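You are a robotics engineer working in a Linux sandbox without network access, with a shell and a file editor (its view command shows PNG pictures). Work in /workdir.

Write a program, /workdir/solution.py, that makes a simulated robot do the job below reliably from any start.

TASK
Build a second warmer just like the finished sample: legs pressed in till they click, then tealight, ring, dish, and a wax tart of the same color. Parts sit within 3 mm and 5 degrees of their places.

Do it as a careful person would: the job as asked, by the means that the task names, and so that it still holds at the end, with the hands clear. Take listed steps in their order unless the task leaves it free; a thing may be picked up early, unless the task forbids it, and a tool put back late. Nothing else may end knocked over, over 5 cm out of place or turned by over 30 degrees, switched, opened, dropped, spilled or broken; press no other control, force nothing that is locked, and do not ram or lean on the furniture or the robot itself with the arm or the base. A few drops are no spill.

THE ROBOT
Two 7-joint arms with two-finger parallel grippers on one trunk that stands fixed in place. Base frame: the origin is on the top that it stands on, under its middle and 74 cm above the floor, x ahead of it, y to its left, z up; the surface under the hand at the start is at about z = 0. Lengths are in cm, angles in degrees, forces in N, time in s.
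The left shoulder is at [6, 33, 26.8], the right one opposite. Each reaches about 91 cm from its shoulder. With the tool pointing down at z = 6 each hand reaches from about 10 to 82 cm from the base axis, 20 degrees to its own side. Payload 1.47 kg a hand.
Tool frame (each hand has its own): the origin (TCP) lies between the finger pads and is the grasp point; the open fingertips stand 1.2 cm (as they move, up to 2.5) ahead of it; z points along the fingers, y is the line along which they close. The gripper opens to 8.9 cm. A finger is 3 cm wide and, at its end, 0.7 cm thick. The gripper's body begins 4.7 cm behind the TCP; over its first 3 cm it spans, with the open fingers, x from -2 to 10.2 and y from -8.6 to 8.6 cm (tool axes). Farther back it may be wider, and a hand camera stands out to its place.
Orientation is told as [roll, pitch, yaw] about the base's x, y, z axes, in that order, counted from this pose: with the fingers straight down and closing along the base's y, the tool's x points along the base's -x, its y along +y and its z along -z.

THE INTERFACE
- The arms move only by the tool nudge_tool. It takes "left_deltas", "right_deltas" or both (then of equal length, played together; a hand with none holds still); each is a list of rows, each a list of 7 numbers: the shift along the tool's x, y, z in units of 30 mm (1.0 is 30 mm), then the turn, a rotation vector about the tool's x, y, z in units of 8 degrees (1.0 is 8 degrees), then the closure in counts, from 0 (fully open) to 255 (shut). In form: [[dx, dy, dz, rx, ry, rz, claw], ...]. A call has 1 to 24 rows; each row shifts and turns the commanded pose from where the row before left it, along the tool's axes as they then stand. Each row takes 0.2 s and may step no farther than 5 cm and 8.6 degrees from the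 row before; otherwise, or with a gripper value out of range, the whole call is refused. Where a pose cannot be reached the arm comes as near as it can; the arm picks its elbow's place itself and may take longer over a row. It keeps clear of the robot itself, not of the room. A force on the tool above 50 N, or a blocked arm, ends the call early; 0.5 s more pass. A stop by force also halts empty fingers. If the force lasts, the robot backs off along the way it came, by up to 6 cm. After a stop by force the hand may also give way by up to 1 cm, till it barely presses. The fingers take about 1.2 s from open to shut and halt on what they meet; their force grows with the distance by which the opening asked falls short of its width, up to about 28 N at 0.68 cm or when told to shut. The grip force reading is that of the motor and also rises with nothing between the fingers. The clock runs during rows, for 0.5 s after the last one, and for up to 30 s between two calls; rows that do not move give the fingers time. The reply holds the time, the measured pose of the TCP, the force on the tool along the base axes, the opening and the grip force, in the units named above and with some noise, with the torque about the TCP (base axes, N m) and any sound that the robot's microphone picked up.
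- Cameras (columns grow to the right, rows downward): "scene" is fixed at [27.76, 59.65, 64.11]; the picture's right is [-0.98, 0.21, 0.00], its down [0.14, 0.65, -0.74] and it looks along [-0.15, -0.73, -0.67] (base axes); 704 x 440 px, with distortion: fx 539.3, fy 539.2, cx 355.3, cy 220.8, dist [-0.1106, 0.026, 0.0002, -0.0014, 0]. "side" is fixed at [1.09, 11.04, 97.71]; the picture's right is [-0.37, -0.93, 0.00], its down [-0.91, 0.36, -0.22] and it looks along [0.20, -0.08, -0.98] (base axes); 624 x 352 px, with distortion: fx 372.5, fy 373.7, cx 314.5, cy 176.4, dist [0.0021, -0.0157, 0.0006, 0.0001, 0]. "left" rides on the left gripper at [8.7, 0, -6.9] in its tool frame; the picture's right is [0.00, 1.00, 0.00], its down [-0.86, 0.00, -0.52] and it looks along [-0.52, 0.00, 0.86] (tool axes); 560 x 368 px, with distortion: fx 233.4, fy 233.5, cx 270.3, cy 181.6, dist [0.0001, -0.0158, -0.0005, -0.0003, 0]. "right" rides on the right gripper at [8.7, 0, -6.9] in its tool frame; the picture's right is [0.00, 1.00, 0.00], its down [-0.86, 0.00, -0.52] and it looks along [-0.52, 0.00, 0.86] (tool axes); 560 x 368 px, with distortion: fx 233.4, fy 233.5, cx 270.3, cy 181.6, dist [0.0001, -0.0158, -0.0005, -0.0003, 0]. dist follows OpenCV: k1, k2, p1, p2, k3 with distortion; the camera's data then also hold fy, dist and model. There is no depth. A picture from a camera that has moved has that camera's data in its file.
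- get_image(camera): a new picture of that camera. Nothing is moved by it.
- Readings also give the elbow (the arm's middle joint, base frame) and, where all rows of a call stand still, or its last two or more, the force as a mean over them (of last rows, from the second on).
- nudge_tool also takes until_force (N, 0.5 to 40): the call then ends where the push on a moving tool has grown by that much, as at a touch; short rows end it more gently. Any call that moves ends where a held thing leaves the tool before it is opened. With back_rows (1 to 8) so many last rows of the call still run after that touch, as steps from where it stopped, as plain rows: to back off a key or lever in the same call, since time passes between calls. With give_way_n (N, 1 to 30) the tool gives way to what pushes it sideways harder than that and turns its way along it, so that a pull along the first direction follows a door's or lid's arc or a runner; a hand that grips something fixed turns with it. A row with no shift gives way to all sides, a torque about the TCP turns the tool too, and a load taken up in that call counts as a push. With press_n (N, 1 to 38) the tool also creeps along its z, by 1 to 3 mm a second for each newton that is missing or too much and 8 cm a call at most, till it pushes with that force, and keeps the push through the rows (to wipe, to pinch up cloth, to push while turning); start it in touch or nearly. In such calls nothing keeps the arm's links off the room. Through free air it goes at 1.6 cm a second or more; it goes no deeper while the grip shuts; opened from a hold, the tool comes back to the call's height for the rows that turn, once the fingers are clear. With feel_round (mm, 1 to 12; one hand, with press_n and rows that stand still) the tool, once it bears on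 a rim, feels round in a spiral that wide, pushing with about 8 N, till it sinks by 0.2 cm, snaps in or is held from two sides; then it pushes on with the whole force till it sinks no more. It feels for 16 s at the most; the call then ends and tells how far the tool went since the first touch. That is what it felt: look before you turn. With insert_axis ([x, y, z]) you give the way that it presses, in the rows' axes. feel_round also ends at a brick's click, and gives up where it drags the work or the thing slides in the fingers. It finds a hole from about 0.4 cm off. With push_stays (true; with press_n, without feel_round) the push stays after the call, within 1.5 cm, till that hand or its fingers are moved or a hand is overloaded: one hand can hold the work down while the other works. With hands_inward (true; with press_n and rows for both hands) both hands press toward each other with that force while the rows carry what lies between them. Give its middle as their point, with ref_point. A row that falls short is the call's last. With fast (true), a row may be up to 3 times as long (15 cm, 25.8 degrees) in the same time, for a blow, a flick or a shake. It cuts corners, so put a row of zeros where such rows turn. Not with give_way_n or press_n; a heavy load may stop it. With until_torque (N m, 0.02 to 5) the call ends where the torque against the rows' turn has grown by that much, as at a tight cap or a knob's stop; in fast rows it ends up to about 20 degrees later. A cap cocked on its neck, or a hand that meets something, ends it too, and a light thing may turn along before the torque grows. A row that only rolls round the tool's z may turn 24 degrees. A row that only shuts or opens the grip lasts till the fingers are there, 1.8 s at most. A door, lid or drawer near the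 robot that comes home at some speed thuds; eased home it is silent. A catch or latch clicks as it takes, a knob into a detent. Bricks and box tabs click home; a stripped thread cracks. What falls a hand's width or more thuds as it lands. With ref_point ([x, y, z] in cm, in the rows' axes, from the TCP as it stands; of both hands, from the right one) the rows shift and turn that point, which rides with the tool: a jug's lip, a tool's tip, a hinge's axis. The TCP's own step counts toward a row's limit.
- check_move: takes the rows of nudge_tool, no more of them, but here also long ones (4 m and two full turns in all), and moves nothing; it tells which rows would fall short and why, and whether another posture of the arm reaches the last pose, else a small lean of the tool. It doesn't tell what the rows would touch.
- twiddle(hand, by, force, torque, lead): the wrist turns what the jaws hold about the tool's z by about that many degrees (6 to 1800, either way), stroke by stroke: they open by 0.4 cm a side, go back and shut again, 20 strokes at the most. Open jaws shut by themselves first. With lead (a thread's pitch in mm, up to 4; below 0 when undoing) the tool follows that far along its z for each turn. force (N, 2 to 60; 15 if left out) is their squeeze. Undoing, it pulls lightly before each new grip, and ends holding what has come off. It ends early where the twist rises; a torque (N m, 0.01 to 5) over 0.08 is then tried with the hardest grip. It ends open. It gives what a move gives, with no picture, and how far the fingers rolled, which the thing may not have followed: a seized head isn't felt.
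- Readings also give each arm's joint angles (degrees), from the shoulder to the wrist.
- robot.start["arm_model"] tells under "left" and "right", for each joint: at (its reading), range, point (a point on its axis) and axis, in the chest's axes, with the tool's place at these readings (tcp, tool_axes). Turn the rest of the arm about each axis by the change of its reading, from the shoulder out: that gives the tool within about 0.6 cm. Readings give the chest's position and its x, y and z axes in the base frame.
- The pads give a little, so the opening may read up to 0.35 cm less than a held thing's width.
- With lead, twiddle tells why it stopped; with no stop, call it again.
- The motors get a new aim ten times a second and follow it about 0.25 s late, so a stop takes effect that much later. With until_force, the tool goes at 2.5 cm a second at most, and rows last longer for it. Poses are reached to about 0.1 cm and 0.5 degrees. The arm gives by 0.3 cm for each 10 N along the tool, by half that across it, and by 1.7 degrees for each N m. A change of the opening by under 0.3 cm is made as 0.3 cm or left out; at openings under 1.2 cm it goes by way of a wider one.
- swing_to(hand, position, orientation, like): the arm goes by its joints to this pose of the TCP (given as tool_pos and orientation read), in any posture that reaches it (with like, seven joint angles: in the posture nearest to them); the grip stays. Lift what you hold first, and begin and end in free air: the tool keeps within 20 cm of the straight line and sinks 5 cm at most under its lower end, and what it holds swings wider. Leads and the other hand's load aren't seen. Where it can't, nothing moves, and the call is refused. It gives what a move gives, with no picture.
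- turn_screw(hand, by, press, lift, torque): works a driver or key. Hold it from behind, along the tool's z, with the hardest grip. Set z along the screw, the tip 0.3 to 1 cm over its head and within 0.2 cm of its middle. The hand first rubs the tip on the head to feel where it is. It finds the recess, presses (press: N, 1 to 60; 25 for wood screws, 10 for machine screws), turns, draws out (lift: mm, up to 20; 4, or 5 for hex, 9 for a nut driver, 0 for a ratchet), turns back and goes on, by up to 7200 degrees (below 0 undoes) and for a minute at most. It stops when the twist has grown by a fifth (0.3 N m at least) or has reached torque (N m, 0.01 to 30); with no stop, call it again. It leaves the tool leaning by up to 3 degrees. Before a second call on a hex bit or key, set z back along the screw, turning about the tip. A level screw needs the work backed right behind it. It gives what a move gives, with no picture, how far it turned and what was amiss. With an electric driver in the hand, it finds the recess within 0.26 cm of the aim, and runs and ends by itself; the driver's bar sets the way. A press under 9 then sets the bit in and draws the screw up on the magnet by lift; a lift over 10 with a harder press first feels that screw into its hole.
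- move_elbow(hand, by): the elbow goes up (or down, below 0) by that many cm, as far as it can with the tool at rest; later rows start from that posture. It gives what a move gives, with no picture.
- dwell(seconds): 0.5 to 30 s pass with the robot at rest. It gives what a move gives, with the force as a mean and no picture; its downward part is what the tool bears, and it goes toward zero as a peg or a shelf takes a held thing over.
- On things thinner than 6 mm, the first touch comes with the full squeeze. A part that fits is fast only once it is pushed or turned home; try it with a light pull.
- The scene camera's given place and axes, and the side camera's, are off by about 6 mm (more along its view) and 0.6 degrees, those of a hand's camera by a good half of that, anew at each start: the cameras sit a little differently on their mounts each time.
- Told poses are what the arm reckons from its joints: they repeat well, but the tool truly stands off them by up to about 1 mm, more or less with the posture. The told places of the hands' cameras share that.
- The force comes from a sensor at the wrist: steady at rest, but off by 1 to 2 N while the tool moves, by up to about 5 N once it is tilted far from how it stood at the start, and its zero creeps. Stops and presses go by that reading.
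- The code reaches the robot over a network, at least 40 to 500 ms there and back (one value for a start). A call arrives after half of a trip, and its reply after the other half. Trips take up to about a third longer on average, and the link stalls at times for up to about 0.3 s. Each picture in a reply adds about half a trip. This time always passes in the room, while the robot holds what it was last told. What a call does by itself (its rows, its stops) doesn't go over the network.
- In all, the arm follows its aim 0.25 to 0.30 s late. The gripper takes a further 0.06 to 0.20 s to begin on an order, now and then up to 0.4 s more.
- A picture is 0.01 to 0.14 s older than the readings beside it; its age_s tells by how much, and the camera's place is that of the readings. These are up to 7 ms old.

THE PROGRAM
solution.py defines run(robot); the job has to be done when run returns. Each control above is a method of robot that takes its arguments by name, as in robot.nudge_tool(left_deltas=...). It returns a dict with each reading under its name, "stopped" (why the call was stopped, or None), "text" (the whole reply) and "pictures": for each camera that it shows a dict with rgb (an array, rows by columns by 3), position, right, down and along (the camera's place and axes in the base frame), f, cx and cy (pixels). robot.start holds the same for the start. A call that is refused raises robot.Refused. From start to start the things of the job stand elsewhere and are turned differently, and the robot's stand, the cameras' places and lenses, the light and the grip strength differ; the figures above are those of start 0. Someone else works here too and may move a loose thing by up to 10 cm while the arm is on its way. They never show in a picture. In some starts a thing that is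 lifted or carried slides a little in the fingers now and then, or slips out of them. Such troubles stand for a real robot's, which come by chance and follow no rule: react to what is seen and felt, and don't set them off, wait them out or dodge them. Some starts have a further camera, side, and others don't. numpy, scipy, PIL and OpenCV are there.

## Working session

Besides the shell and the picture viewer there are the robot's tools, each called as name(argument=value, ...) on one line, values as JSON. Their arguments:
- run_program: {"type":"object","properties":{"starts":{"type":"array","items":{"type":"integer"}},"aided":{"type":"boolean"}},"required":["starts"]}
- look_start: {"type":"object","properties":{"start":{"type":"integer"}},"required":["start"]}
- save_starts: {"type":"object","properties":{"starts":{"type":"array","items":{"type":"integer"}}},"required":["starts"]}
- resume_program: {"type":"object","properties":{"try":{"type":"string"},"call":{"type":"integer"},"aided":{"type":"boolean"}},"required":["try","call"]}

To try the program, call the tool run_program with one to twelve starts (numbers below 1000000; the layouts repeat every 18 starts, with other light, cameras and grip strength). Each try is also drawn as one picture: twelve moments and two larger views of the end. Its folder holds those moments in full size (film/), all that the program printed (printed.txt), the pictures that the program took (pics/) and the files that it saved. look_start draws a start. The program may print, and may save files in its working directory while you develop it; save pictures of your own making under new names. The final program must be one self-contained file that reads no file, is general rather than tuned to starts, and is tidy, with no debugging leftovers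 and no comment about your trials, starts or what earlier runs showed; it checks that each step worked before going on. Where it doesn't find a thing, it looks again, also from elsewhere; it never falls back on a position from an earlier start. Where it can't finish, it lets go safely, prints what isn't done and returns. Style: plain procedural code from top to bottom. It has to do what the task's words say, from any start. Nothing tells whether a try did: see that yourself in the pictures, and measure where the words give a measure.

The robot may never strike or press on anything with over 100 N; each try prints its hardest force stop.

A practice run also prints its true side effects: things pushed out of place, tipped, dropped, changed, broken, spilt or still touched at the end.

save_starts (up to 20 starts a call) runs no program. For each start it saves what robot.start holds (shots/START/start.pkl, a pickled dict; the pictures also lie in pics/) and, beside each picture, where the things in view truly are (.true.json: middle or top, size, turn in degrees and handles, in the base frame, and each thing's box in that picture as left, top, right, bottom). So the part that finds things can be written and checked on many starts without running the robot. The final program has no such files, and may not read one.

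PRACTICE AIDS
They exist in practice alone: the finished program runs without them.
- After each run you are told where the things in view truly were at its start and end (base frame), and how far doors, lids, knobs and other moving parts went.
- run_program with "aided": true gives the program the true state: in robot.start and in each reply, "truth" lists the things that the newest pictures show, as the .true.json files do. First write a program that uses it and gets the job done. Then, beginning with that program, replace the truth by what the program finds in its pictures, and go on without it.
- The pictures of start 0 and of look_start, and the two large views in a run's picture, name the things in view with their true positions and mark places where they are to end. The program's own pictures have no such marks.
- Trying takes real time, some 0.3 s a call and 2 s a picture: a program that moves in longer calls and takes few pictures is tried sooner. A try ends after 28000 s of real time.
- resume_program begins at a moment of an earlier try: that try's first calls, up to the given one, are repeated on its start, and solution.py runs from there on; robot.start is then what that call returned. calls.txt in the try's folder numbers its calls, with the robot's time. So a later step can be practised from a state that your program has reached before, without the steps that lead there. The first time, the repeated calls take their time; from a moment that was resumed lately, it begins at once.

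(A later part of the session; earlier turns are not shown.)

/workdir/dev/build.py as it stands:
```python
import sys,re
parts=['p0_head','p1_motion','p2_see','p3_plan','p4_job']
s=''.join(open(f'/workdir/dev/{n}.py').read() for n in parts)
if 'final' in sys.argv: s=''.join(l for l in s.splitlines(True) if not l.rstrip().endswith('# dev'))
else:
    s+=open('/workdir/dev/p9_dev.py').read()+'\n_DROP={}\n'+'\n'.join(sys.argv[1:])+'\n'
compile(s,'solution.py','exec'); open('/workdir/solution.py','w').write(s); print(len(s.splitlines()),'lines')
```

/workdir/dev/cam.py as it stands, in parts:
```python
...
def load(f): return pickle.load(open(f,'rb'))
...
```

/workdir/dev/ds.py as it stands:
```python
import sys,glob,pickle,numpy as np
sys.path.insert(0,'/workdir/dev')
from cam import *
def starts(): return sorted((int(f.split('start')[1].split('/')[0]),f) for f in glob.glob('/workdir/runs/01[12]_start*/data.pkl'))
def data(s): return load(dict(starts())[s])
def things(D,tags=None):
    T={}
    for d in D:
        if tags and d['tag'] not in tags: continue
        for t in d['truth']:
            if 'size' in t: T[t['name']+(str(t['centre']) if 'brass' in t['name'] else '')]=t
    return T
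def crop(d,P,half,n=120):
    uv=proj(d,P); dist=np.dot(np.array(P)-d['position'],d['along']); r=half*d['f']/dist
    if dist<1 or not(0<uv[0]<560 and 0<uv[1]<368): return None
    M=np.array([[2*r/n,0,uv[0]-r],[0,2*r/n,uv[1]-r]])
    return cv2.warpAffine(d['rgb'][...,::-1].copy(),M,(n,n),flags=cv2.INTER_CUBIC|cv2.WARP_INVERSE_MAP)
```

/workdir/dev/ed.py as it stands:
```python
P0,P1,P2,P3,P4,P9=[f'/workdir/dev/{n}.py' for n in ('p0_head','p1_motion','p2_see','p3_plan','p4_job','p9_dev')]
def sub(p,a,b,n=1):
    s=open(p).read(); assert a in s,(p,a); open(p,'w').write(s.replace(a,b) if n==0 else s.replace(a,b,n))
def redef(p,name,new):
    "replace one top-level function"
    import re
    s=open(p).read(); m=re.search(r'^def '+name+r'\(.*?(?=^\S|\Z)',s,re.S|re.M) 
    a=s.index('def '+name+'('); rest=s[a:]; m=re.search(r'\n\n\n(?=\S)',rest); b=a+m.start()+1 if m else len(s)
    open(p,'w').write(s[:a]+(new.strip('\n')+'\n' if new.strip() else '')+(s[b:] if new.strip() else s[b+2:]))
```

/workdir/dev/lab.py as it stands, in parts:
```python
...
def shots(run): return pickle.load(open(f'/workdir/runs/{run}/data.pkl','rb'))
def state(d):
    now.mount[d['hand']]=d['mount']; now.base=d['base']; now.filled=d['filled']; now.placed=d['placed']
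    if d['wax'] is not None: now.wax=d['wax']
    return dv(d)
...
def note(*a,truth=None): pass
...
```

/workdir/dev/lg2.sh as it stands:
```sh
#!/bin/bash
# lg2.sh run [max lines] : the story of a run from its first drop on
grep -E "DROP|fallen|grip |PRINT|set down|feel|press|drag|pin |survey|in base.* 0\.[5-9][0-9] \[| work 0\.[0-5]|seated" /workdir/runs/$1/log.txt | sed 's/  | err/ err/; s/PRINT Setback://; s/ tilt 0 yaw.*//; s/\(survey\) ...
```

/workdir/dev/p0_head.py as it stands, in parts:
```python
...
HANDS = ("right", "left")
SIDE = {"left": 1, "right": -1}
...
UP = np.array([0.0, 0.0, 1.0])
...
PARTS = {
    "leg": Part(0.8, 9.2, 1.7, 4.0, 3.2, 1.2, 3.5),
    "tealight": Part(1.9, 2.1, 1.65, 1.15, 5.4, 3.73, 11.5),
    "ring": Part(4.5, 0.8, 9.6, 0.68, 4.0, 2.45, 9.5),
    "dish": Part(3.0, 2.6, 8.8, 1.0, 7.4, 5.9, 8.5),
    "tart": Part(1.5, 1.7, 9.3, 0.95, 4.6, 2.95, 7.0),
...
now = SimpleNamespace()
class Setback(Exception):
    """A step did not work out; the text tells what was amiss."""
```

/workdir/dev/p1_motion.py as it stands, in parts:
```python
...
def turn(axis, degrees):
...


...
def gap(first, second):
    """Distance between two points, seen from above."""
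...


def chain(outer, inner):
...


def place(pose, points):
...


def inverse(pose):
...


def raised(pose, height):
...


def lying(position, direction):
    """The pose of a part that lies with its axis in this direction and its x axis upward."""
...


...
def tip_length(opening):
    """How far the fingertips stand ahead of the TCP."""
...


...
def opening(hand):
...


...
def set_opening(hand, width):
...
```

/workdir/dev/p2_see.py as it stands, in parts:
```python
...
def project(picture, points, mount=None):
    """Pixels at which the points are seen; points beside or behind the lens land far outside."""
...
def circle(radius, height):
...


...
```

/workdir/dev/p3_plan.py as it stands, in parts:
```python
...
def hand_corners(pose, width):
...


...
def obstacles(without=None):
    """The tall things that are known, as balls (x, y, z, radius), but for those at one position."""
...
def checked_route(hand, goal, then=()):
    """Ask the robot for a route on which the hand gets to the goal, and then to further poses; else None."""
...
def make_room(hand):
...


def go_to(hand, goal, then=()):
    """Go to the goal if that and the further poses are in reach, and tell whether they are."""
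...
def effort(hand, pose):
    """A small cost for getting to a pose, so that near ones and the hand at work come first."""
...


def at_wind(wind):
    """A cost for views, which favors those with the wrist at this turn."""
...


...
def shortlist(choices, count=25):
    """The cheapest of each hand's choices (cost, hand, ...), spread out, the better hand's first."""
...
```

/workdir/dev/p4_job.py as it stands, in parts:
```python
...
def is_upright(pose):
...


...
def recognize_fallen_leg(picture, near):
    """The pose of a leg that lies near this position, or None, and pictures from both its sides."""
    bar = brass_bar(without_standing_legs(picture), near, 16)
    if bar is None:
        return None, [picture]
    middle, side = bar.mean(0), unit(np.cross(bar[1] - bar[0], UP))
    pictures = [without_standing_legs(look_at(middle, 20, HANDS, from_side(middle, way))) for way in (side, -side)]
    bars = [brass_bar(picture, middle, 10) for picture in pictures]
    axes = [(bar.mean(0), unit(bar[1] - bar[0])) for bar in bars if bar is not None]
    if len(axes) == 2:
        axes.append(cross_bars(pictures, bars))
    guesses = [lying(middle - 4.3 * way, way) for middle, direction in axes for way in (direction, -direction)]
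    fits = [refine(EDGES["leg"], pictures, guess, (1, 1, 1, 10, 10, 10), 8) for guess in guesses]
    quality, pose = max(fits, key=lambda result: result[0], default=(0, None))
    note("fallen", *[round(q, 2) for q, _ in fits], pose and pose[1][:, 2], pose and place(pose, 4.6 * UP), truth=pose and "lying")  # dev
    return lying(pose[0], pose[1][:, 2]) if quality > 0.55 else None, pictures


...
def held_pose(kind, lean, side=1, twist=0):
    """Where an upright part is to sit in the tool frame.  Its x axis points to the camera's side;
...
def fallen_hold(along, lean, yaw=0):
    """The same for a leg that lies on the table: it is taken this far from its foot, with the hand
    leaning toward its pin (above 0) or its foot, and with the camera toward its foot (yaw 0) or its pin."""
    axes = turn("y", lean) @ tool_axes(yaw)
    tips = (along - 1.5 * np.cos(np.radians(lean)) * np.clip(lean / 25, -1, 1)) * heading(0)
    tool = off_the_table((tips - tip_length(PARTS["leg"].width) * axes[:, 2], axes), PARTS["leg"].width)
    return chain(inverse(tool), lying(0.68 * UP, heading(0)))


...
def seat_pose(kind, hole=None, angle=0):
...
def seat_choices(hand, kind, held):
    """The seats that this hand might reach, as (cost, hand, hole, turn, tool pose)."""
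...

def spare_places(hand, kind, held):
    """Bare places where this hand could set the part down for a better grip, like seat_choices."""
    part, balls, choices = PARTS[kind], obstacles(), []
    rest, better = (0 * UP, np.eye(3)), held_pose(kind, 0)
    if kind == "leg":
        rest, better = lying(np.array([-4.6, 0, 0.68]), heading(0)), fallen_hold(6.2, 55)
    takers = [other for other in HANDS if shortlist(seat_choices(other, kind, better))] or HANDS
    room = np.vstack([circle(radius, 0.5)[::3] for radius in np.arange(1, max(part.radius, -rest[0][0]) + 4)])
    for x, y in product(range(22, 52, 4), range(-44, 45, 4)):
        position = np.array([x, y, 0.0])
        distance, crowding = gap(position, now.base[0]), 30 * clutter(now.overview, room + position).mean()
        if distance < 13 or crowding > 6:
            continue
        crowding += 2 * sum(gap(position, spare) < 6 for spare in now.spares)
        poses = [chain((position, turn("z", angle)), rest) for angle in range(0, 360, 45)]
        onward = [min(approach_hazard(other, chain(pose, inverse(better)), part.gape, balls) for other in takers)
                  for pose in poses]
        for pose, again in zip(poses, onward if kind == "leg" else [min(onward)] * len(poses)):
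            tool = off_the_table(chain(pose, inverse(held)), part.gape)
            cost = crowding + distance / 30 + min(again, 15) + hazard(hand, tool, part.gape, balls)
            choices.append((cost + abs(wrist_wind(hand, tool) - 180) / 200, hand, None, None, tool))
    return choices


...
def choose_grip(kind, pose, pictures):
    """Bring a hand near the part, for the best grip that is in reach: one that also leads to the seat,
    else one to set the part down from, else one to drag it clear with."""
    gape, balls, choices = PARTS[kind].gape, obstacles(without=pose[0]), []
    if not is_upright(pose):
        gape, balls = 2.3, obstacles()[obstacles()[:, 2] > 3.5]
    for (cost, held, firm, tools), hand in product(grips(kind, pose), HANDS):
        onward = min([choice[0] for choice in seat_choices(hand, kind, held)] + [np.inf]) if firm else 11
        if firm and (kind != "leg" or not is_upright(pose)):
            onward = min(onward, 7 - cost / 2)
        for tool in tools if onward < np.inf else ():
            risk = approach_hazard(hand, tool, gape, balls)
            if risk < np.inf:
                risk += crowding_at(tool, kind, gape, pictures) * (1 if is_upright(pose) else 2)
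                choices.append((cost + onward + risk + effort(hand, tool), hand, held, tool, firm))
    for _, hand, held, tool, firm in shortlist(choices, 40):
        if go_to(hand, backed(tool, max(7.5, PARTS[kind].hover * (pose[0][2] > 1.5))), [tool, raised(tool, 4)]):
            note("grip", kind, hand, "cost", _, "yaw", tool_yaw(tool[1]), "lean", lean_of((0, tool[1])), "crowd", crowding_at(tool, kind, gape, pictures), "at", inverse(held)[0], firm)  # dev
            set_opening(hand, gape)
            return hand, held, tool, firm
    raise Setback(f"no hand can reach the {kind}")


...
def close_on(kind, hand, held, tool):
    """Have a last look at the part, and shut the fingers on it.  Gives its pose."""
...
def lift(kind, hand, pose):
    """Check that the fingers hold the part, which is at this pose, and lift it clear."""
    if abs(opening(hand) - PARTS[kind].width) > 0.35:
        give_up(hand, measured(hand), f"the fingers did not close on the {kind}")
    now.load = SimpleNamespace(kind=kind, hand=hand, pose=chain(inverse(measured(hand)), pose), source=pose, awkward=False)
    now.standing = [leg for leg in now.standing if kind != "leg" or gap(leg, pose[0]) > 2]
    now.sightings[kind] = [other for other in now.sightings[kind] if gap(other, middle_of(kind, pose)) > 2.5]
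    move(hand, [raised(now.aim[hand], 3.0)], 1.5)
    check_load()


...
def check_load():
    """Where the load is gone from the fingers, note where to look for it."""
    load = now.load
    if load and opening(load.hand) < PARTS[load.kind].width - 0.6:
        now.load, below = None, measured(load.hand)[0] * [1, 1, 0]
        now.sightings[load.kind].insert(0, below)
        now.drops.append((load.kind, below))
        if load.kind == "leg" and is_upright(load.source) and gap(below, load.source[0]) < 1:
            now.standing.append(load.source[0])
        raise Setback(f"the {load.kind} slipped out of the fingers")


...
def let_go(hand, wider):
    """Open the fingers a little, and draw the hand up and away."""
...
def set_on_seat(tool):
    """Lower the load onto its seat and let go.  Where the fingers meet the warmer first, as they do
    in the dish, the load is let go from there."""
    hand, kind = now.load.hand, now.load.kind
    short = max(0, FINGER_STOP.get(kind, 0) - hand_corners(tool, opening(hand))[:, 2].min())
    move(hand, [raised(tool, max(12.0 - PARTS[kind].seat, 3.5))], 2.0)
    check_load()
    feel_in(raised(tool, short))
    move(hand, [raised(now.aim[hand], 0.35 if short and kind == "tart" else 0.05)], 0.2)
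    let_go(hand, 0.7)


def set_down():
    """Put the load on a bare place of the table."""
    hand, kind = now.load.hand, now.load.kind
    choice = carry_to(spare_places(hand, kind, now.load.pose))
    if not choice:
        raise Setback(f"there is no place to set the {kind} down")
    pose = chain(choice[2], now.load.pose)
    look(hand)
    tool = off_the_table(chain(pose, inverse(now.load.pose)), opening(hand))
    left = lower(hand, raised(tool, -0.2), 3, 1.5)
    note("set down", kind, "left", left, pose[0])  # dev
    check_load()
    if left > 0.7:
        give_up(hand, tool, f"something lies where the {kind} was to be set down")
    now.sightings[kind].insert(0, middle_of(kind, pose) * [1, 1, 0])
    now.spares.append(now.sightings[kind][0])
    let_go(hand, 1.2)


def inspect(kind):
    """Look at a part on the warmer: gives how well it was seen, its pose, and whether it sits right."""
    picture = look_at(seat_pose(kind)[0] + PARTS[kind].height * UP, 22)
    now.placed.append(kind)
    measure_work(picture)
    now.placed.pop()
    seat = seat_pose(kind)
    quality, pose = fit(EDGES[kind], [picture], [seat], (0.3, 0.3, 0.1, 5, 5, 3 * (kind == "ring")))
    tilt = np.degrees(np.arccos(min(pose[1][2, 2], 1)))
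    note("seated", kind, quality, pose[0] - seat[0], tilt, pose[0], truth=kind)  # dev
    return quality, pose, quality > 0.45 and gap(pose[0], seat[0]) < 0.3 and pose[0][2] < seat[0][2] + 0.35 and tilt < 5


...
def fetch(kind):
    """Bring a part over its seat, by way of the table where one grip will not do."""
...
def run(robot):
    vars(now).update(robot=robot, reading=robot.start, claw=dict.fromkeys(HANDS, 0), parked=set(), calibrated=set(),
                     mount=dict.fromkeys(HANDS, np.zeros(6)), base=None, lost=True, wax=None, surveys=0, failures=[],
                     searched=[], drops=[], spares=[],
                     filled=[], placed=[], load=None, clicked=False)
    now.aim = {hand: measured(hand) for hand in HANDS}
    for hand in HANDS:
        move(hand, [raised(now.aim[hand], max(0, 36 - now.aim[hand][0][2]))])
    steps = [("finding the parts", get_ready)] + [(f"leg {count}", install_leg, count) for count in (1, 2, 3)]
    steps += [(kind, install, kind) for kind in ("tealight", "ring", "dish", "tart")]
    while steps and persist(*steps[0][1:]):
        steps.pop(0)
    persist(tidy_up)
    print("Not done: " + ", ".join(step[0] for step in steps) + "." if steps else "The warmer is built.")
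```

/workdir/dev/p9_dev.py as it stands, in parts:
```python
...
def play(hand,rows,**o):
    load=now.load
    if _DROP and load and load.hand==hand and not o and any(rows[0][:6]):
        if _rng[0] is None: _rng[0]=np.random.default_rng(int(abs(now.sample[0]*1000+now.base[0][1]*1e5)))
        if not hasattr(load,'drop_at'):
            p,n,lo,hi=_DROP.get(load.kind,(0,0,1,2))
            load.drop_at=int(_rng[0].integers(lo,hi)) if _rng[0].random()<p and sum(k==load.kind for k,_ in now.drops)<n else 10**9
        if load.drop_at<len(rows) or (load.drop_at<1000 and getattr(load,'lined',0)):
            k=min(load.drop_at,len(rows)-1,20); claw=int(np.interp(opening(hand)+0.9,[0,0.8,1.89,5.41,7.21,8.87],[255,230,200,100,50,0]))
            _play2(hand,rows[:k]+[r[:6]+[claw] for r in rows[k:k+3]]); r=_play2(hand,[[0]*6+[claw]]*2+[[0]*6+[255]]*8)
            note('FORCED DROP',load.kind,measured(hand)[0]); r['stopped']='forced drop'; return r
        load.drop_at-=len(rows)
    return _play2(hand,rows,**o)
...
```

```bash
cd /workdir && show(){ awk -v a=$2 -v b=$3 '$1>=a && $1<=b && $2!="check"' runs/$1/moves.txt | cut -c1-${4:-170}; }; echo leg; show 022_start15 427 433; echo ring; grep -E "ring" runs/022_start15/log.txt | cut -c1-150 | sed -n 2,12p; show 022_start15 628 635;  show 022_start15 658 665; echo tealight; grep -E "tealight" runs/022_start16/log.txt | cut -c1-150 | sed -n 2,9p; show 022_start16 300 307; echo ring12;  grep -E "ring" runs/022_start12/log.txt | cut -c1-150 | sed -n 2,9p; show 022_start12 347 356
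```

```text
leg
428.2 left 7 {'until_force': 5} [32.91, -3.46, 6.35] [0.2, -55.9, -84.4] F [0.0, 0.1, -0.4] w 2.36  
430.5 left 7 {'until_force': 4} [33.01, -3.92, 6.0] [0.2, -55.9, -84.4] F [0.1, 0.0, -0.1] w 2.36  
432.0 left 1 {} [33.01, -3.97, 5.99] [0.2, -55.9, -83.9] F [0.1, 0.0, -0.3] w 0.0  
ring
614 #44 recognize ring 0.90 [28.44 -36.17 0.67]  | err [0.04 0.03 -0.03] tilt 9 yaw 72
618 #44 grip ring right cost 6.67 yaw -167.23 lean 9.03 crowd 2.70 at [2.81 -1.63 2.65] True 
620 #45 pregrasp ring 0.83 [28.42 -36.18 0.67]  | err [0.02 0.02 -0.03] tilt 9 yaw 72
634 #45 PRINT Setback: the fingers did not close on the ring. 
640 #46 recognize ring 0.88 [28.27 -35.86 0.69]  | err [0.07 0.04 -0.01] tilt 9 yaw 74
649 #46 grip ring right cost 6.95 yaw 14.45 lean 9.19 crowd 2.42 at [0.00 3.25 2.65] True 
650 #47 pregrasp ring 0.78 [28.29 -35.84 0.73]  | err [0.09 0.06 0.03] tilt 9 yaw 74
664 #47 PRINT Setback: the fingers did not close on the ring. 
674 #48 recognize ring 0.88 [28.21 -35.55 0.73]  | err [0.01 0.05 0.03] tilt 9 yaw 74
680 #48 grip ring right cost 7.42 yaw -256.54 lean 9.03 crowd 4.45 at [1.62 2.81 2.65] True 
681 #49 pregrasp ring 0.81 [28.24 -35.57 0.75]  | err [0.04 0.03 0.05] tilt 9 yaw 74
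633.6 right 1 {} [28.81, -39.62, 3.0] [-4.9, 7.2, -167.9] F [0.0, -0.1, 1.2] w 3.08  
663.7 right 1 {} [28.82, -39.35, 3.04] [5.4, -7.5, 13.3] F [-0.6, 0.2, 1.4] w 3.08  
665.0 right 1 {} [28.82, -39.35, 3.03] [5.4, -7.5, 13.3] F [0.1, -0.2, 0.5] w 3.88  
tealight
294 #32 recognize tealight 0.90 [24.19 11.57 0.00]  | err [-0.11 0.07 -0.05] tilt 0 yaw 3
296 #32 grip tealight right cost 0.90 yaw -105.00 lean 0.00 crowd 0.00 at [0.45 -0.00 3.42] True 
298 #33 pregrasp tealight 0.90 [24.30 11.62 0.00]  | err [-0.00 0.12 -0.05] tilt 0 yaw 3
306 #33 PRINT Setback: the fingers did not close on the tealight. 
311 #34 recognize tealight 0.83 [19.24 15.06 0.00]  | err [-0.06 0.06 -0.05] tilt 0 yaw 4
314 #34 grip tealight right cost 0.92 yaw -105.00 lean 0.00 crowd 0.03 at [0.45 -0.00 3.42] True 
315 #35 pregrasp tealight 0.84 [19.21 14.99 0.00]  | err [-0.09 -0.01 -0.05] tilt 0 yaw 4
327 #36 load tealight 0.69 [0.01 -0.02 0.06] in tool [-0.45 0.01 3.44] [16.90 -11.51 13.19]  | err [-0.00 -0.01 0.04] tilt 0 yaw 81
300.5 right 3 {'until_force': 6} [24.38, 12.04, 5.92] [0.0, -0.1, -105.3] F [-0.4, 0.0, 0.3] w 5.36  
301.9 right 4 {'until_force': 5} [24.42, 12.04, 4.04] [0.1, 0.3, -104.8] F [0.1, 0.3, 0.1] w 5.36  
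303.9 right 7 {'until_force': 4} [24.42, 12.09, 3.45] [0.1, 0.3, -104.8] F [-0.1, -0.1, 0.1] w 5.36  
305.7 right 1 {} [24.41, 12.05, 3.44] [0.1, -0.1, -104.8] F [-0.6, 0.0, 0.0] w 0.0  
ring12
331 #35 recognize ring 0.82 [22.47 -30.32 0.62]  | err [-0.13 -0.02 -0.08] tilt 9 yaw 23
345 #35 grip ring left cost 8.13 yaw 52.22 lean 9.30 crowd 3.64 at [1.62 2.81 2.65] True 
346 #36 pregrasp ring 0.80 [22.62 -30.39 0.73]  | err [0.02 -0.09 0.03] tilt 9 yaw 23
355 #36 PRINT Setback: the ring slipped out of the fingers. 
362 #37 recognize ring 0.74 [22.51 -31.65 0.60]  | err [0.01 -0.15 -0.10] tilt 9 yaw 29
366 #37 grip ring left cost 3.61 yaw -180.71 lean 9.06 crowd 2.29 at [1.62 2.81 2.65] True 
367 #38 pregrasp ring 0.81 [22.50 -31.69 0.56]  | err [-0.00 -0.19 -0.14] tilt 9 yaw 29
380 #39 load ring 0.82 [-0.08 -0.18 0.06] in tool [0.07 3.39 2.72] [16.82 -15.40 19.17]  | err [-0.08 -0.10 -0.03] tilt 1 yaw 102
348.9 left 3 {'until_force': 6} [24.41, -32.47, 6.09] [-6.5, -6.9, 53.0] F [-0.1, 0.2, -0.3] w 4.01  
350.4 left 4 {'until_force': 5} [24.67, -32.45, 4.27] [-6.5, -6.9, 53.0] F [0.0, -0.5, 0.3] w 4.01  
352.2 left 6 {'until_force': 4} [24.77, -32.43, 3.67] [-6.3, -6.2, 53.0] F [0.3, -0.2, 0.0] w 4.01  
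353.6 left 1 {} [24.76, -32.43, 3.67] [-6.3, -6.2, 53.0] F [0.1, -0.3, 0.4] w 2.45  
355.1 left 3 {} [24.81, -32.44, 6.71] [-6.3, -6.2, 53.0] F [0.6, -0.2, -0.4] w 0.0  stopped in row 3 (left hand): the held thing left the tool; the commanded pose is now 
```

```bash
cd /workdir && cat > /tmp/e4.py <<'E'
import sys; sys.path.insert(0,'/workdir/dev')
from ed import *
redef(P3,'off_the_table','''
def lowest_tip(pose, width):
    """The height of the lowest corner of the fingertips."""
    return place(pose, list(product((-1.6, 1.6), (-width / 2 - 0.8, width / 2 + 0.8), [tip_length(width)])))[:, 2].min()


def off_the_table(pose, width):
    """The pose, raised as far as needed for the fingertips to stay clear of the table."""
    return raised(pose, max(0, 0.12 - lowest_tip(pose, width)))
''')
sub(P4,'hand_corners(tool, opening(hand))[:, 2].min())','lowest_tip(tool, opening(hand)))')
sub(P4,'    return lying(pose[0], pose[1][:, 2]) if quality > 0.55 else None, pictures\n','    return lying(pose[0], pose[1][:, 2]) if quality > 0.55 and not is_upright(pose) else None, pictures\n')
sub(P4,'''    """Bare places where this hand could set the part down for a better grip, like seat_choices."""
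    part, balls, choices = PARTS[kind], obstacles(), []
''','''    """Bare places where this hand could set the part down for a better grip, like seat_choices.
    The last resort is the place that it came from."""
    part, balls = PARTS[kind], obstacles()
    choices = [(30, hand, None, None, chain(now.load.source, inverse(held)))]
''')
sub(P4,'''    now.spares.append(now.sightings[kind][0])
''','''    now.spares.append(now.sightings[kind][0])
    if kind == "leg" and is_upright(pose):
        now.standing.append(pose[0])
''')
sub(P4,'''def spare_places(hand, kind, held):''','''def can_seat(hand, kind, held):
    """Ask the robot whether this hand could bring a part that is held like this to its seat."""
    make_room(hand)
    return any(checked_route(hand, raised(tool, PARTS[kind].hover), [raised(tool, -0.8)])
               for *_, tool in shortlist(seat_choices(hand, kind, held), 12))


def spare_places(hand, kind, held):''')
sub(P4,'''    for _, hand, held, tool, firm in shortlist(choices, 40):
        if go_to(''','''    seatable = {}
    for _, hand, held, tool, firm in shortlist(choices, 40):
        if kind == "leg" and is_upright(pose):
            if (hand, id(held)) not in seatable:
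                seatable[hand, id(held)] = can_seat(hand, kind, held)
            if not seatable[hand, id(held)]:
                continue
        if go_to(''')
redef(P4,'install','''
def take_back(kind, pose):
    """Take a part that does not sit right off the warmer, with the fingers between the legs."""
    held = held_pose(kind, 0)
    choices = [choice for hand in HANDS for choice in seat_choices(hand, kind, held)]
    for _, hand, _, angle, _ in shortlist([(cost + effort(hand, tool), hand, *rest, tool) for cost, hand, *rest, tool in choices]):
        axes = pose[1] @ turn("z", angle) if kind == "ring" else seat_pose(kind, None, angle)[1]
        tool = chain((pose[0], axes), inverse(held))
        if go_to(hand, raised(tool, PARTS[kind].hover), [tool]):
            set_opening(hand, PARTS[kind].gape)
            lift(kind, hand, close_on(kind, hand, held, tool))
            return


def install(kind):
    """Put a part on its seat, unless it has dropped there, and look whether it sits right."""
    if not now.on_warmer:
        set_on_seat(fetch(kind)[2])
    for view_cost in (effort, at_wind(90), at_wind(270)):
        quality, pose, sits = inspect(kind, view_cost)
        if sits:
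            now.placed.append(kind)
            now.on_warmer = False
            return
    if quality > 0.45:
        take_back(kind, pose)
    else:
        now.on_warmer = False
        now.sightings[kind].append(now.base[0])
    raise Setback(f"the {kind} did not sit right")
''')
sub(P4,'def inspect(kind):','def inspect(kind, view_cost):')
sub(P4,'PARTS[kind].height * UP, 22)','PARTS[kind].height * UP, 22, HANDS, view_cost)')
sub(P4,'''    let_go(hand, 0.7)
''','''    now.on_warmer = True
    let_go(hand, 0.7)
''')
sub(P4,'''        now.drops.append((load.kind, below))
''','''        now.drops.append((load.kind, below))
        now.on_warmer = load.kind != "leg" and gap(below, now.base[0]) < 8
''')
sub(P4,'''    now.standing = [leg for leg in now.standing if kind != "leg" or gap(leg, pose[0]) > 2]
''','''    now.on_warmer = False
    now.standing = [leg for leg in now.standing if kind != "leg" or gap(leg, pose[0]) > 2]
''')
sub(P4,'load=None, clicked=False)','load=None, on_warmer=False, clicked=False)')
# dev: report where a forced drop ended
sub(P9,"r['stopped']='forced drop'; return r","r['stopped']='forced drop'; _after(load.kind,hand); return r")
open(P9,'a').write('''
def _after(kind,hand):
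    if not _truth[0]: return
    now.robot.dwell(seconds=2.5); seen={}
    for cam in ('scene',hand):
        for t in now.robot.get_image(camera=cam).get('truth') or []:
            if t['name'].endswith(kind if kind!='tart' else 'wax tart') and (kind!='leg' or t['tilt']>3): seen[str(t['centre'])]=t
    note('DROP ended',*[f"{t['name'][:6]} {np.round(np.array(t['centre'])-now.base[0]*[1,1,0],1)} tilt {t['tilt']};" for t in seen.values()])
''')
E
python3 /tmp/e4.py && python3 dev/build.py "_DROP={k:(0.8,1,2,36) for k in ('tealight','ring','dish','tart')}"
```

```text
1610 lines
```

run_program(starts=[17,3,8,9], aided=true)

```text
start 17: the program ran to its end; ended at 523 s after 384 calls; force stops 0; side effects: none; picture: runs/023_start17/film.png
truly, at the start (base frame, cm): warmer base middle [28.4, -33.0, 1.2], turned -178.0 degrees; tall tealight middle [14.5, -17.5, 1.1], turned -173.0 degrees; warmer ring middle [62.5, -52.3, 0.4], turned 156.0 degrees; warmer dish middle [38.3, -52.1, 1.3], turned -168.0 degrees; pink wax tart middle [29.9, 3.1, 0.9], turned 136.0 degrees; brass leg middle [29.6, -16.0, 5.9], turned -39.0 degrees; brass leg middle [33.5, -19.2, 5.9], turned -39.0 degrees; brass leg middle [37.4, -22.3, 5.9], turned -39.0 degrees; sample warmer middle [50.9, -15.6, 7.7], turned -45.0 degrees; ring rest middle [48.4, -39.2, 0.5], turned -45.0 degrees; leg block middle [33.5, -19.2, 1.0], turned -39.0 degrees; green wax tart middle [60.8, -41.0, 0.9], turned -45.0 degrees; carousel turntable middle [77.8, -2.8, 10.3], turned 135.0 degrees; teal party t-shirt middle [48.3, 31.4, 0.2], its own corners (two of the hem, then the upper outer ends) [[53.0, 59.5, 0.2], [76.5, 36.0, 0.2], [58.1, 5.4, 0.3], [22.4, 41.1, 0.3]],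 the middle of its top edge [34.0, 17.0, 0.2], 100% lying open
truly, at the end (base frame, cm): warmer base middle [28.4, -33.0, 1.2], turned -178.0 degrees; tall tealight middle [28.4, -33.0, 2.7], turned 156.0 degrees; warmer ring middle [28.5, -32.9, 10.0], turned -178.0 degrees; warmer dish middle [28.4, -33.0, 10.1], turned -103.0 degrees; pink wax tart middle [28.4, -33.0, 10.2], turned 35.0 degrees; brass leg middle [28.6, -36.6, 6.3], turned 21.0 degrees; brass leg middle [25.3, -31.3, 6.3], turned -117.0 degrees; brass leg middle [31.5, -31.1, 6.3], turned -8.0 degrees
Setback: the leg slipped out of the fingers.
Setback: the fingers did not close on the ring.
Setback: the dish slipped out of the fingers.
Setback: the dish slipped out of the fingers.
The warmer is built.

start 3: the program ran to its end; ended at 486 s after 449 calls; force stops 0; side effects: none; picture: runs/023_start3/film.png
truly, at the start (base frame, cm): warmer base middle [27.5, -9.9, 1.2], turned -90.0 degrees; tall tealight middle [12.2, -13.5, 1.1], turned 13.0 degrees; warmer ring middle [35.2, -26.4, 1.4], turned -135.0 degrees; warmer dish middle [6.5, -22.6, 1.3], turned -130.0 degrees; pink wax tart middle [20.5, 1.0, 0.9], turned -171.0 degrees; brass leg middle [37.5, 15.5, 5.9], turned -98.0 degrees; brass leg middle [36.8, 10.6, 5.9], turned -98.0 degrees; brass leg middle [36.1, 5.6, 5.9], turned -98.0 degrees; leaflet middle [55.6, -50.0, 13.3], turned 90.0 degrees; leg block middle [36.8, 10.6, 1.0], turned -98.0 degrees; carousel turntable middle [73.0, -22.0, 10.3], turned 90.0 degrees; sample warmer middle [45.0, -12.0, 7.7], turned -90.0 degrees; green wax tart middle [34.0, -37.0, 0.9], turned -90.0 degrees; ring rest middle [30.6, -26.0, 0.5], turned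 -108.0 degrees; carousel base middle [81.0, -50.0, 0.9], turned 90.0 degrees; fan wheel middle [89.0, -28.5, 1.4], turned 90.0 degrees
truly, at the end (base frame, cm): warmer base middle [27.5, -9.9, 1.2], turned -89.0 degrees; tall tealight middle [27.4, -9.9, 2.7], turned 68.0 degrees; warmer ring middle [27.5, -9.9, 10.0], turned -89.0 degrees; warmer dish middle [27.5, -9.9, 10.1], turned 122.0 degrees; pink wax tart middle [27.4, -10.0, 10.2], turned -110.0 degrees; brass leg middle [25.7, -6.8, 6.3], turned -39.0 degrees; brass leg middle [25.7, -13.1, 6.3], turned -122.0 degrees; brass leg middle [31.1, -9.9, 6.3], turned -93.0 degrees; green wax tart middle [34.0, -37.0, 0.9], turned -90.0 degrees
Setback: the tealight slipped out of the fingers.
Setback: the fingers did not close on the dish.
Setback: the left arm fell short of its goal.
Setback: the dish slipped out of the fingers.
Setback: the tart slipped out of the fingers.
The warmer is built.

start 8: the program ran to its end; ended at 833 s after 1138 calls; force stops 0; side effects: none; picture: runs/023_start8/film.png
truly, at the start (base frame, cm): warmer base middle [16.5, -3.7, 1.2], turned -40.0 degrees; tall tealight middle [13.8, 11.5, 1.1], turned -139.0 degrees; warmer ring middle [27.1, -21.0, 1.4], turned 50.0 degrees; warmer dish middle [10.5, -19.3, 1.3], turned 126.0 degrees; pink wax tart middle [31.4, 26.8, 0.9], turned -143.0 degrees; brass leg middle [44.5, 15.8, 5.9], turned -102.0 degrees; brass leg middle [43.4, 10.9, 5.9], turned -102.0 degrees; brass leg middle [42.4, 6.0, 5.9], turned -102.0 degrees; sample warmer middle [45.0, -7.0, 7.7], turned -90.0 degrees; leg block middle [43.4, 10.9, 1.0], turned -102.0 degrees; green wax tart middle [34.0, -32.0, 0.9], turned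 -90.0 degrees; ring rest middle [26.5, -22.0, 0.5], turned -90.0 degrees; leaflet middle [55.6, -45.0, 13.3], turned 90.0 degrees; carousel turntable middle [73.0, -17.0, 10.3], turned 90.0 degrees; teal party t-shirt middle [76.4, 28.0, 0.2], its own corners (two of the hem, then the upper outer ends) [[99.5, 44.7, 0.2], [99.5, 11.4, 0.2], [64.9, 2.8, 0.3], [64.9, 53.2, 0.3]], the middle of its top edge [56.1, 28.0, 0.2], 100% lying open
truly, at the end (base frame, cm): warmer base middle [17.0, -1.0, 1.2], turned -70.0 degrees; tall tealight middle [16.9, -1.0, 2.7], turned -149.0 degrees; warmer ring middle [17.0, -0.9, 10.0], turned -130.0 degrees; warmer dish middle [17.1, -0.9, 10.1], turned -59.0 degrees; pink wax tart middle [17.3, -0.9, 10.2], turned 117.0 degrees; brass leg middle [14.2, 1.3, 6.3], turned 157.0 degrees; brass leg middle [16.3, -4.5, 6.3], turned -130.0 degrees; brass leg middle [20.3, 0.3, 6.3], turned -142.0 degrees
Setback: the tealight slipped out of the fingers.
Setback: the ring slipped out of the fingers.
Setback: the ring did not sit right.
Setback: the left arm fell short of its goal.
Setback: there is no place to set the dish down.
Setback: there is no place to set the dish down.
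Setback: there is no place to set the dish down.
Setback: the dish slipped out of the fingers.
Setback: the left arm fell short of its goal.
Setback: the warmer is no longer where it was.
Setback: the tart slipped out of the fingers.
The warmer is built.

start 9: the program ran to its end; ended at 463 s after 356 calls; force stops 0; side effects: none; picture: runs/023_start9/film.png
truly, at the start (base frame, cm): warmer base middle [19.1, 4.6, 1.2], turned -39.0 degrees; tall tealight middle [46.2, 10.4, 1.1], turned 165.0 degrees; warmer ring middle [19.3, -13.5, 1.0], turned 46.0 degrees; warmer dish middle [17.4, -29.9, 1.3], turned -34.0 degrees; pink wax tart middle [24.1, 16.6, 0.9], turned -165.0 degrees; brass leg middle [34.7, 20.4, 5.9], turned -96.0 degrees; brass leg middle [34.1, 15.5, 5.9], turned -96.0 degrees; brass leg middle [33.6, 10.5, 5.9], turned -96.0 degrees; sample warmer middle [45.0, -2.0, 7.7], turned -90.0 degrees; ring rest middle [26.5, -17.0, 0.5], turned -90.0 degrees; green wax tart middle [34.0, -27.0, 0.9], turned -90.0 degrees; carousel turntable middle [73.0, -12.0, 10.3], turned 90.0 degrees; leg block middle [34.1, 15.5, 1.0], turned -96.0 degrees; leaflet middle [55.6, -40.0, 13.3], turned 90.0 degrees
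truly, at the end (base frame, cm): warmer base middle [19.1, 4.6, 1.2], turned -39.0 degrees; tall tealight middle [19.2, 4.6, 2.7], turned 139.0 degrees; warmer ring middle [19.2, 4.6, 10.0], turned 81.0 degrees; warmer dish middle [19.1, 4.5, 10.1], turned 3.0 degrees; pink wax tart middle [19.2, 4.6, 10.2], turned -159.0 degrees; brass leg middle [21.4, 7.4, 6.3], turned -91.0 degrees; brass leg middle [15.6, 5.2, 6.3], turned -166.0 degrees; brass leg middle [20.4, 1.2, 6.3], turned -104.0 degrees
Setback: the tealight slipped out of the fingers.
Setback: the ring slipped out of the fingers.
Setback: the tart slipped out of the fingers.
The warmer is built.
```

```bash
cd /workdir; for s in 17 3 8 9; do echo == $s; W=135 dev/lg2.sh 023_start$s 70 "grip tealight" | grep -v "feel [^l].* 0 0 \|FORCED\|slipped" | sed 's/ at \[.*//' ; done
```

```text
== 17
291 #28 grip tealight right cost 4.42 yaw -12.00 lean .00 crowd .00
323 #30 feel tealight .13 0 left .25 True
331 #31 seated tealight .89 [-.02 -.04 -.00] .94 [28.38 -33.05 1.65] err [-.02 -.05 .00]
341 #32 grip ring right cost 1.26 yaw -263.64 lean .69 crowd .56
351 #33  the fingers did not close on the ring. 
361 #34 grip ring right cost 1.48 yaw -202.23 lean .39 crowd .61
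392 #37 seated ring .79 [.02 .02 .05] .22 [28.39 -32.93 9.54] err [-.11 -.03 -.06]
398 #38 grip dish right cost .62 yaw -21.00 lean .00 crowd .05
413 #39 DROP ended warmer [  9.8 -19.3   1.3] tilt 0; 
425 #40 grip dish right cost .60 yaw -21.00 lean .00 crowd .03
445 #42 grip dish right cost .62 yaw -21.00 lean .00 crowd .05
476 #45 seated dish .96 [-.01 .00 -.01] .25 [28.36 -33.02 8.77] err [-.04 -.02 -.03]
485 #46 grip tart right cost .66 yaw -75.00 lean .00 crowd .00
516 #49 seated tart .84 [-.05 -.04 -.00] 2.73 [28.31 -33.09 9.29] err [-.09 -.09 -.06]
523 #49 PRINT The warmer is built. 
== 3
236 #26 grip tealight right cost 2.53 yaw -105.00 lean .00 crowd .00
256 #28 DROP ended tall t [-0.  -0.   2.7] tilt 0; 
266 #29 seated tealight .89 [-.09 .11 -.00] 2.21 [27.39 -9.79 1.74] err [-.01 .11 .09]
273 #30 grip ring right cost 1.08 yaw -164.56 lean .50 crowd .00
297 #32 feel ring .13 0 left .97 True
301 #32 feel ring .13 180 left 1.35 True
307 #32 feel ring .13 90 left .03 True
314 #33 seated ring .90 [.02 -.01 .03] .50 [27.49 -9.89 9.56] err [-.11 .01 -.04]
333 #34 grip dish left cost 8.10 yaw -105.00 lean 15.00 crowd .40
366 #36 set down dish left .33 [6.56 -22.44 .00] 
377 #37 grip dish left cost 7.66 yaw -12.00 lean 15.00 crowd 3.04
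387 #38  the fingers did not close on the dish. 
404 #38  the left arm fell short of its goal. 
414 #39 grip dish left cost .83 yaw -195.00 lean .00 crowd .22
435 #41 DROP ended warmer [-0.1 -0.1 10.1] tilt 0; 
444 #42 seated dish .93 [.00 -.03 .02] .94 [27.53 -9.81 8.82] err [.03 .09 .02]
450 #43 grip tart left cost .69 yaw 6.00 lean .00 crowd .03
470 #45 DROP ended pink w [-0.1 -0.2 10.2] tilt 0; green  [  6.5 -27.2   0.9] tilt 0; 
478 #46 seated tart .75 [-.18 -.03 .00] 3.08 [27.37 -9.78 9.26] err [-.03 .22 -.09]
486 #46 PRINT The warmer is built. 
== 8
236 #26 grip tealight right cost .36 yaw -135.00 lean .00 crowd .08
250 #27 DROP ended tall t [-2.5 15.2  1.1] tilt 0; 
263 #28 grip tealight right cost .44 yaw -15.00 lean .00 crowd .07
294 #31 seated tealight .64 [.04 -.01 .01] 1.34 [16.58 -3.63 1.70] err [.08 .07 .05]
301 #32 grip ring right cost 1.46 yaw -19.41 lean .44 crowd .73
319 #34 DROP ended 
327 #35 work .44 [16.54 -3.68 -.05] 49.77 
327 #35 seated ring .09 [.08 .22 -.05] 4.76 [16.62 -3.46 9.50] 
344 #36 work .43 [16.66 -3.47 -.06] 5.00 
344 #36 seated ring .14 [-.35 -.13 -.05] 3.27 [16.31 -3.59 9.49] 
360 #37 work .43 [16.51 -3.65 .01] 5.28 
360 #37 seated ring .10 [.36 -.25 -.02] 2.82 [16.86 -3.89 9.59] 
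360 #37  the ring did not sit right. 
370 #38 grip ring right cost .59 yaw -86.21 lean .25 crowd .29
395 #40 feel ring .13 0 left .97 True
402 #40 feel ring .13 180 left .04 True
408 #41 seated ring .74 [.02 -.00 .03] .85 [16.61 -3.70 9.52] err [.01 -.10 -.08] tilt 180 yaw 111
428 #42 grip dish left cost 5.92 yaw 3.00 lean 15.00 crowd 1.28
457 #44 set down dish left .22 [1.55 -19.13 .00] 
465 #45 grip dish left cost 2.15 yaw 3.00 lean 15.00 crowd .01
494 #47 set down dish left .11 [1.58 -19.14 .00] 
512 #48  the left arm fell short of its goal. 
528 #49 grip dish left cost 2.38 yaw -165.00 lean 15.00 crowd .16
538 #50  there is no place to set the dish down. 
550 #50  there is no place to set the dish down. 
561 #50  there is no place to set the dish down. 
575 #50 DROP ended warmer [ -6.1 -13.7   1.3] tilt 0; 
591 #50  the left arm fell short of its goal. 
612 #51 grip dish left cost 4.64 yaw 6.00 lean 15.00 crowd 1.70
641 #53 set down dish left .24 [1.58 -17.23 -.00] 
656 #54 grip dish left cost 2.53 yaw 6.00 lean 15.00 crowd .03
684 #56 set down dish left .22 [1.68 -17.14 .00] 
699 #57 grip dish left cost 4.11 yaw 3.00 lean 15.00 crowd .93
714 #59 work .03 [17.14 -3.16 -.00] 5.94 err [.14 -2.16 -.00]
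714 #59  the warmer is no longer where it was. 
731 #60 work .07 [16.21 -3.04 -.05] 44.69 err [-.79 -2.04 -.05]
761 #62 seated dish .97 [.03 .02 -.01] .20 [17.18 -.69 8.73] err [.08 .21 -.07]
768 #63 grip tart left cost .59 yaw -195.00 lean .00 crowd .01
783 #64 DROP ended pink w [13.7 26.2  0.9] tilt 0; 
794 #65 grip tart left cost .72 yaw -21.00 lean .00 crowd .02
824 #68 seated tart .84 [.20 .02 -.00] 1.51 [17.43 -.72 9.28] err [.13 .18 -.07]
833 #68 PRINT The warmer is built. 
== 9
249 #26 grip tealight right cost .44 yaw -105.00 lean .00 crowd .00
270 #28 DROP ended tall t [0.1 0.1 2.7] tilt 0; 
279 #29 seated tealight .51 [.10 .03 .01] 1.41 [19.21 4.57 1.68] err [.01 -.03 .03]
290 #30 grip ring right cost 2.37 yaw -14.48 lean 8.26 crowd .85
306 #31 DROP ended warmer [ 7.9 -9.7  0.4] tilt 0; 
321 #32 grip ring right cost 1.20 yaw -137.93 lean .16 crowd .47
354 #36 seated ring .73 [.02 .00 .04] .23 [19.14 4.56 9.60] err [-.06 -.04 -.00]
378 #37 grip dish right cost 6.20 yaw -165.00 lean 15.00 crowd .05
414 #40 seated dish .90 [.01 -.01 -.00] .37 [19.13 4.54 8.83] err [.03 .04 .03]
422 #41 grip tart right cost .52 yaw -12.00 lean .00 crowd .46
443 #43 DROP ended pink w [ 0.1  0.1 10.2] tilt 0; green  [ 14.9 -31.5   0.9] tilt 0; 
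452 #44 seated tart .89 [.05 -.07 -.01] 3.40 [19.14 4.50 9.32] err [-.06 -.10 -.03]
463 #44 PRINT The warmer is built. 
```

```bash
cd /workdir && sed -i 's|s/0\\.\\(\[0-9\]\[0-9\]\\)/.\\1/g|s/\\([^0-9]\\)0\\.\\([0-9][0-9]\\)/\\1.\\2/g|' dev/lg2.sh; show(){ awk -v a=$2 -v b=$3 '$1>=a && $1<=b' runs/$1/moves.txt | sed 's/left hand would fall short://; s/the arm would meet/meets/; s/reaches the last pose.*//; s/F \[.*\] w/w/' | cut -c1-${4:-200}; }; show 023_start8 428 447 | awk 'NR<14 || NR%9==0' | head -22; echo; show 023_start8 495 512 | tail -6;  echo; show 023_start3 341 350 | awk 'NR<8 || NR%12==0' | head -12
```

```text
428.2 left 1 {} [12.1, -18.32, 10.93] [0.1, 15.1, 30.0] w 8.87  
429.5 left 1 {} [12.15, -18.31, 10.88] [0.1, 15.1, 30.1] w 7.4  
432.3 left 3 {'until_force': 6} [11.17, -18.82, 6.13] [0.1, 15.1, 30.1] w 7.4  
433.7 left 4 {'until_force': 5} [10.72, -19.1, 4.24] [0.1, 15.1, 30.1] w 7.4  
435.5 left 6 {'until_force': 4} [10.54, -19.14, 3.71] [0.1, 15.1, 30.1] w 7.4  
437.5 left 1 {} [10.56, -19.18, 3.74] [0.0, 15.1, 30.1] w 5.96  
438.7 left 3 {} [10.49, -19.08, 6.68] [0.1, 15.1, 30.1] w 5.96  
438.7 check left route [16.6 -3.7 20.9] -249.3 [17, 17, 21, 21]  row 1, 2, 3, 4 (row 1: meets the other arm; short by 2.3 cm and 0.0 degrees; another posture of the arm 
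438.7 check left detour [16.6 -3.7 20.9] -249.3 [17, 17, 22, 30, 30, 27, 24, 21, 21]  row 1 (row 1: meets the other arm; short by 2.9 cm and 0.0 degrees; another posture of the arm 
438.7 check left route [16.6 -3.7 20.9] -9.3 [17, 17, 21, 21]  row 1 (row 1: meets the other arm; short by 2.3 cm and 0.0 degrees; another posture of the arm 
438.7 check left detour [16.6 -3.7 20.9] -9.3 [17, 17, 22, 30, 30, 27, 24, 21, 21]  row 1 (row 1: meets the other arm; short by 2.9 cm and 0.0 degrees; another posture of the arm 
438.7 check left route [16.6 -3.7 20.9] -129.3 [11, 17, 17, 21, 21]  row 2, 3, 4 (row 2: meets the other arm; short by 13.1 cm and 48.0 degrees; another posture of the arm 
438.7 check left detour [16.6 -3.7 20.9] -129.3 [17, 17, 22, 30, 30, 30, 30, 27, 24, 21, 21]  row 1 (row 1: meets the other arm; short by 2.9 cm and 0.0 degrees; another posture of the arm 
438.7 check left route [30.   4.  12.2] -224.9 [17, 17, 17, 17, 12]  row 1, 2, 3, 4, 5 (row 1: meets the other arm; short by 2.3 cm and 0.0 degrees; another posture of the arm 
438.7 check left detour [26.   8.  12.2] -269.9 [17, 17, 22, 30, 30, 21, 12, 12]  row 1 (row 1: meets the other arm; short by 2.9 cm and 0.0 degrees; another posture of the arm 
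438.7 check left route [26.   8.  12.2] -179.9 [17, 17, 17, 17, 12]  row 1, 2, 3, 4, 5, 6 (row 1: meets the other arm; short by 2.3 cm and 0.0 degrees; another posture of the arm 
438.7 check left detour [30.  16.  12.2] -89.9 [17, 17, 22, 30, 30, 30, 30, 12, 12]  row 1 (row 1: meets the other arm; short by 2.9 cm and 0.0 degrees; another posture of the arm 
438.7 check left route [ 38.  -20.   12.2] 45.1 [11, 11, 12, 12]  row 2, 3, 4 (row 2: meets the other arm; short by 8.2 cm and 4.0 degrees; another posture of the arm 

500.0 check left route [20. 62. 32.] -130.0 [16, 17, 21, 25, 28, 32, 32]  row 1 (row 1: meets the other arm; short by 0.6 cm and 0.0 degrees; another posture of the arm 
500.0 check left detour [20. 62. 32.] -130.0 [16, 19, 24, 30, 30, 30, 31, 31, 32, 32]  row 1 (row 1: meets the other arm; short by 0.8 cm and 0.0 degrees; another posture of the arm 
506.7 left 24 {} [11.0, -18.89, 14.96] [-0.2, 14.7, 30.0] w 7.07  
507.5 left 7 {} [10.98, -18.89, 14.95] [-0.2, 14.7, 30.0] w 7.07  
510.7 left 21 {} [16.41, 28.63, 24.98] [-6.5, 5.3, -64.5] w 7.07  
511.6 left 9 {} [16.42, 28.63, 24.99] [-6.3, 5.5, -64.5] w 7.07  

341.1 left 6 {'until_force': 4} [6.56, -22.45, 3.71] [0.3, -14.8, -104.9] w 7.4  
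343.1 left 1 {} [6.59, -22.47, 3.7] [-0.1, -15.0, -104.8] w 5.95  
344.3 left 3 {} [6.64, -22.41, 6.7] [-0.1, -15.0, -104.7] w 5.95  
344.3 check left route [27.4 -9.8 20.9] 61.0 [17, 17, 17, 21, 21]  row 1 (row 1: meets the other arm; short by 2.0 cm and 0.0 degrees; another posture of the arm 
344.3 check left detour [27.4 -9.8 20.9] 61.0 [17, 17, 18, 24, 30, 30, 30, 30, 30, 25, 21, 21]  row 1 (row 1: meets the other arm; short by 2.0 cm and 0.0 degrees; another posture of the arm 
344.3 check left route [27.4 -9.9 20.9] -179.0 [17, 17, 21, 21]  row 1 (row 1: meets the other arm; short by 2.0 cm and 0.0 degrees; another posture of the arm 
344.3 check left detour [27.4 -9.9 20.9] -179.0 [17, 17, 18, 24, 30, 30, 30, 26, 21, 21]  row 1 (row 1: meets the other arm; short by 2.0 cm and 0.0 degrees; another posture of the arm 
344.3 check left route [27.5 -9.9 20.9] -119.0 [17, 17, 21, 21]  row 1 (row 1: meets the other arm; short by 2.0 cm and 0.0 degrees; another posture of the arm 
344.3 check left route [22.  12.  12.2] -269.8 [17, 17, 17, 12, 12]  row 1 (row 1: meets the other arm; short by 2.0 cm and 0.0 degrees; another posture of the arm 
344.3 check left route [34.  24.  12.2] -179.8 [17, 17, 17, 15, 12, 12]  row 1 (row 1: meets the other arm; short by 2.0 cm and 0.0 degrees; another posture of the arm 
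344.3 check left route [42.  32.  12.2] 45.2 [17, 17, 17, 17, 11, 12, 12]  row 1 (row 1: meets the other arm; short by 2.0 cm and 0.0 degrees; another posture of the arm 
```

```bash
cd /workdir && python3 - <<'E'
import sys; sys.path.insert(0,'dev')
from lab import *
ims=[]
for run in ('023_start17','023_start9'):
    D=shots(run); row=[]
    for i in (1,3,5,7):
        p=state(D[i]); im=p.rgb[...,::-1].copy(); s=SIDE[p.hand]
        for P,c in (((20,62*s,0),(0,255,0)),((12,88*s,0),(0,0,255)),((12,88*s,30),(255,0,0))):
            cv2.circle(im,tuple(np.int32(project(p,np.array(P,float)))),5,c,2)
        row.append(cv2.resize(im,(420,276)))
    ims.append(np.hstack(row))
import glob
sc=[cv2.resize(cv2.imread(sorted(glob.glob(f'shots/{s}/pics/*scene.png'))[0]),(420,276)) for s in (17,9,5,15)]
cv2.imwrite('/tmp/a.png',np.vstack(ims+[np.hstack(sc)]))
E
```

```text
(no output)
```

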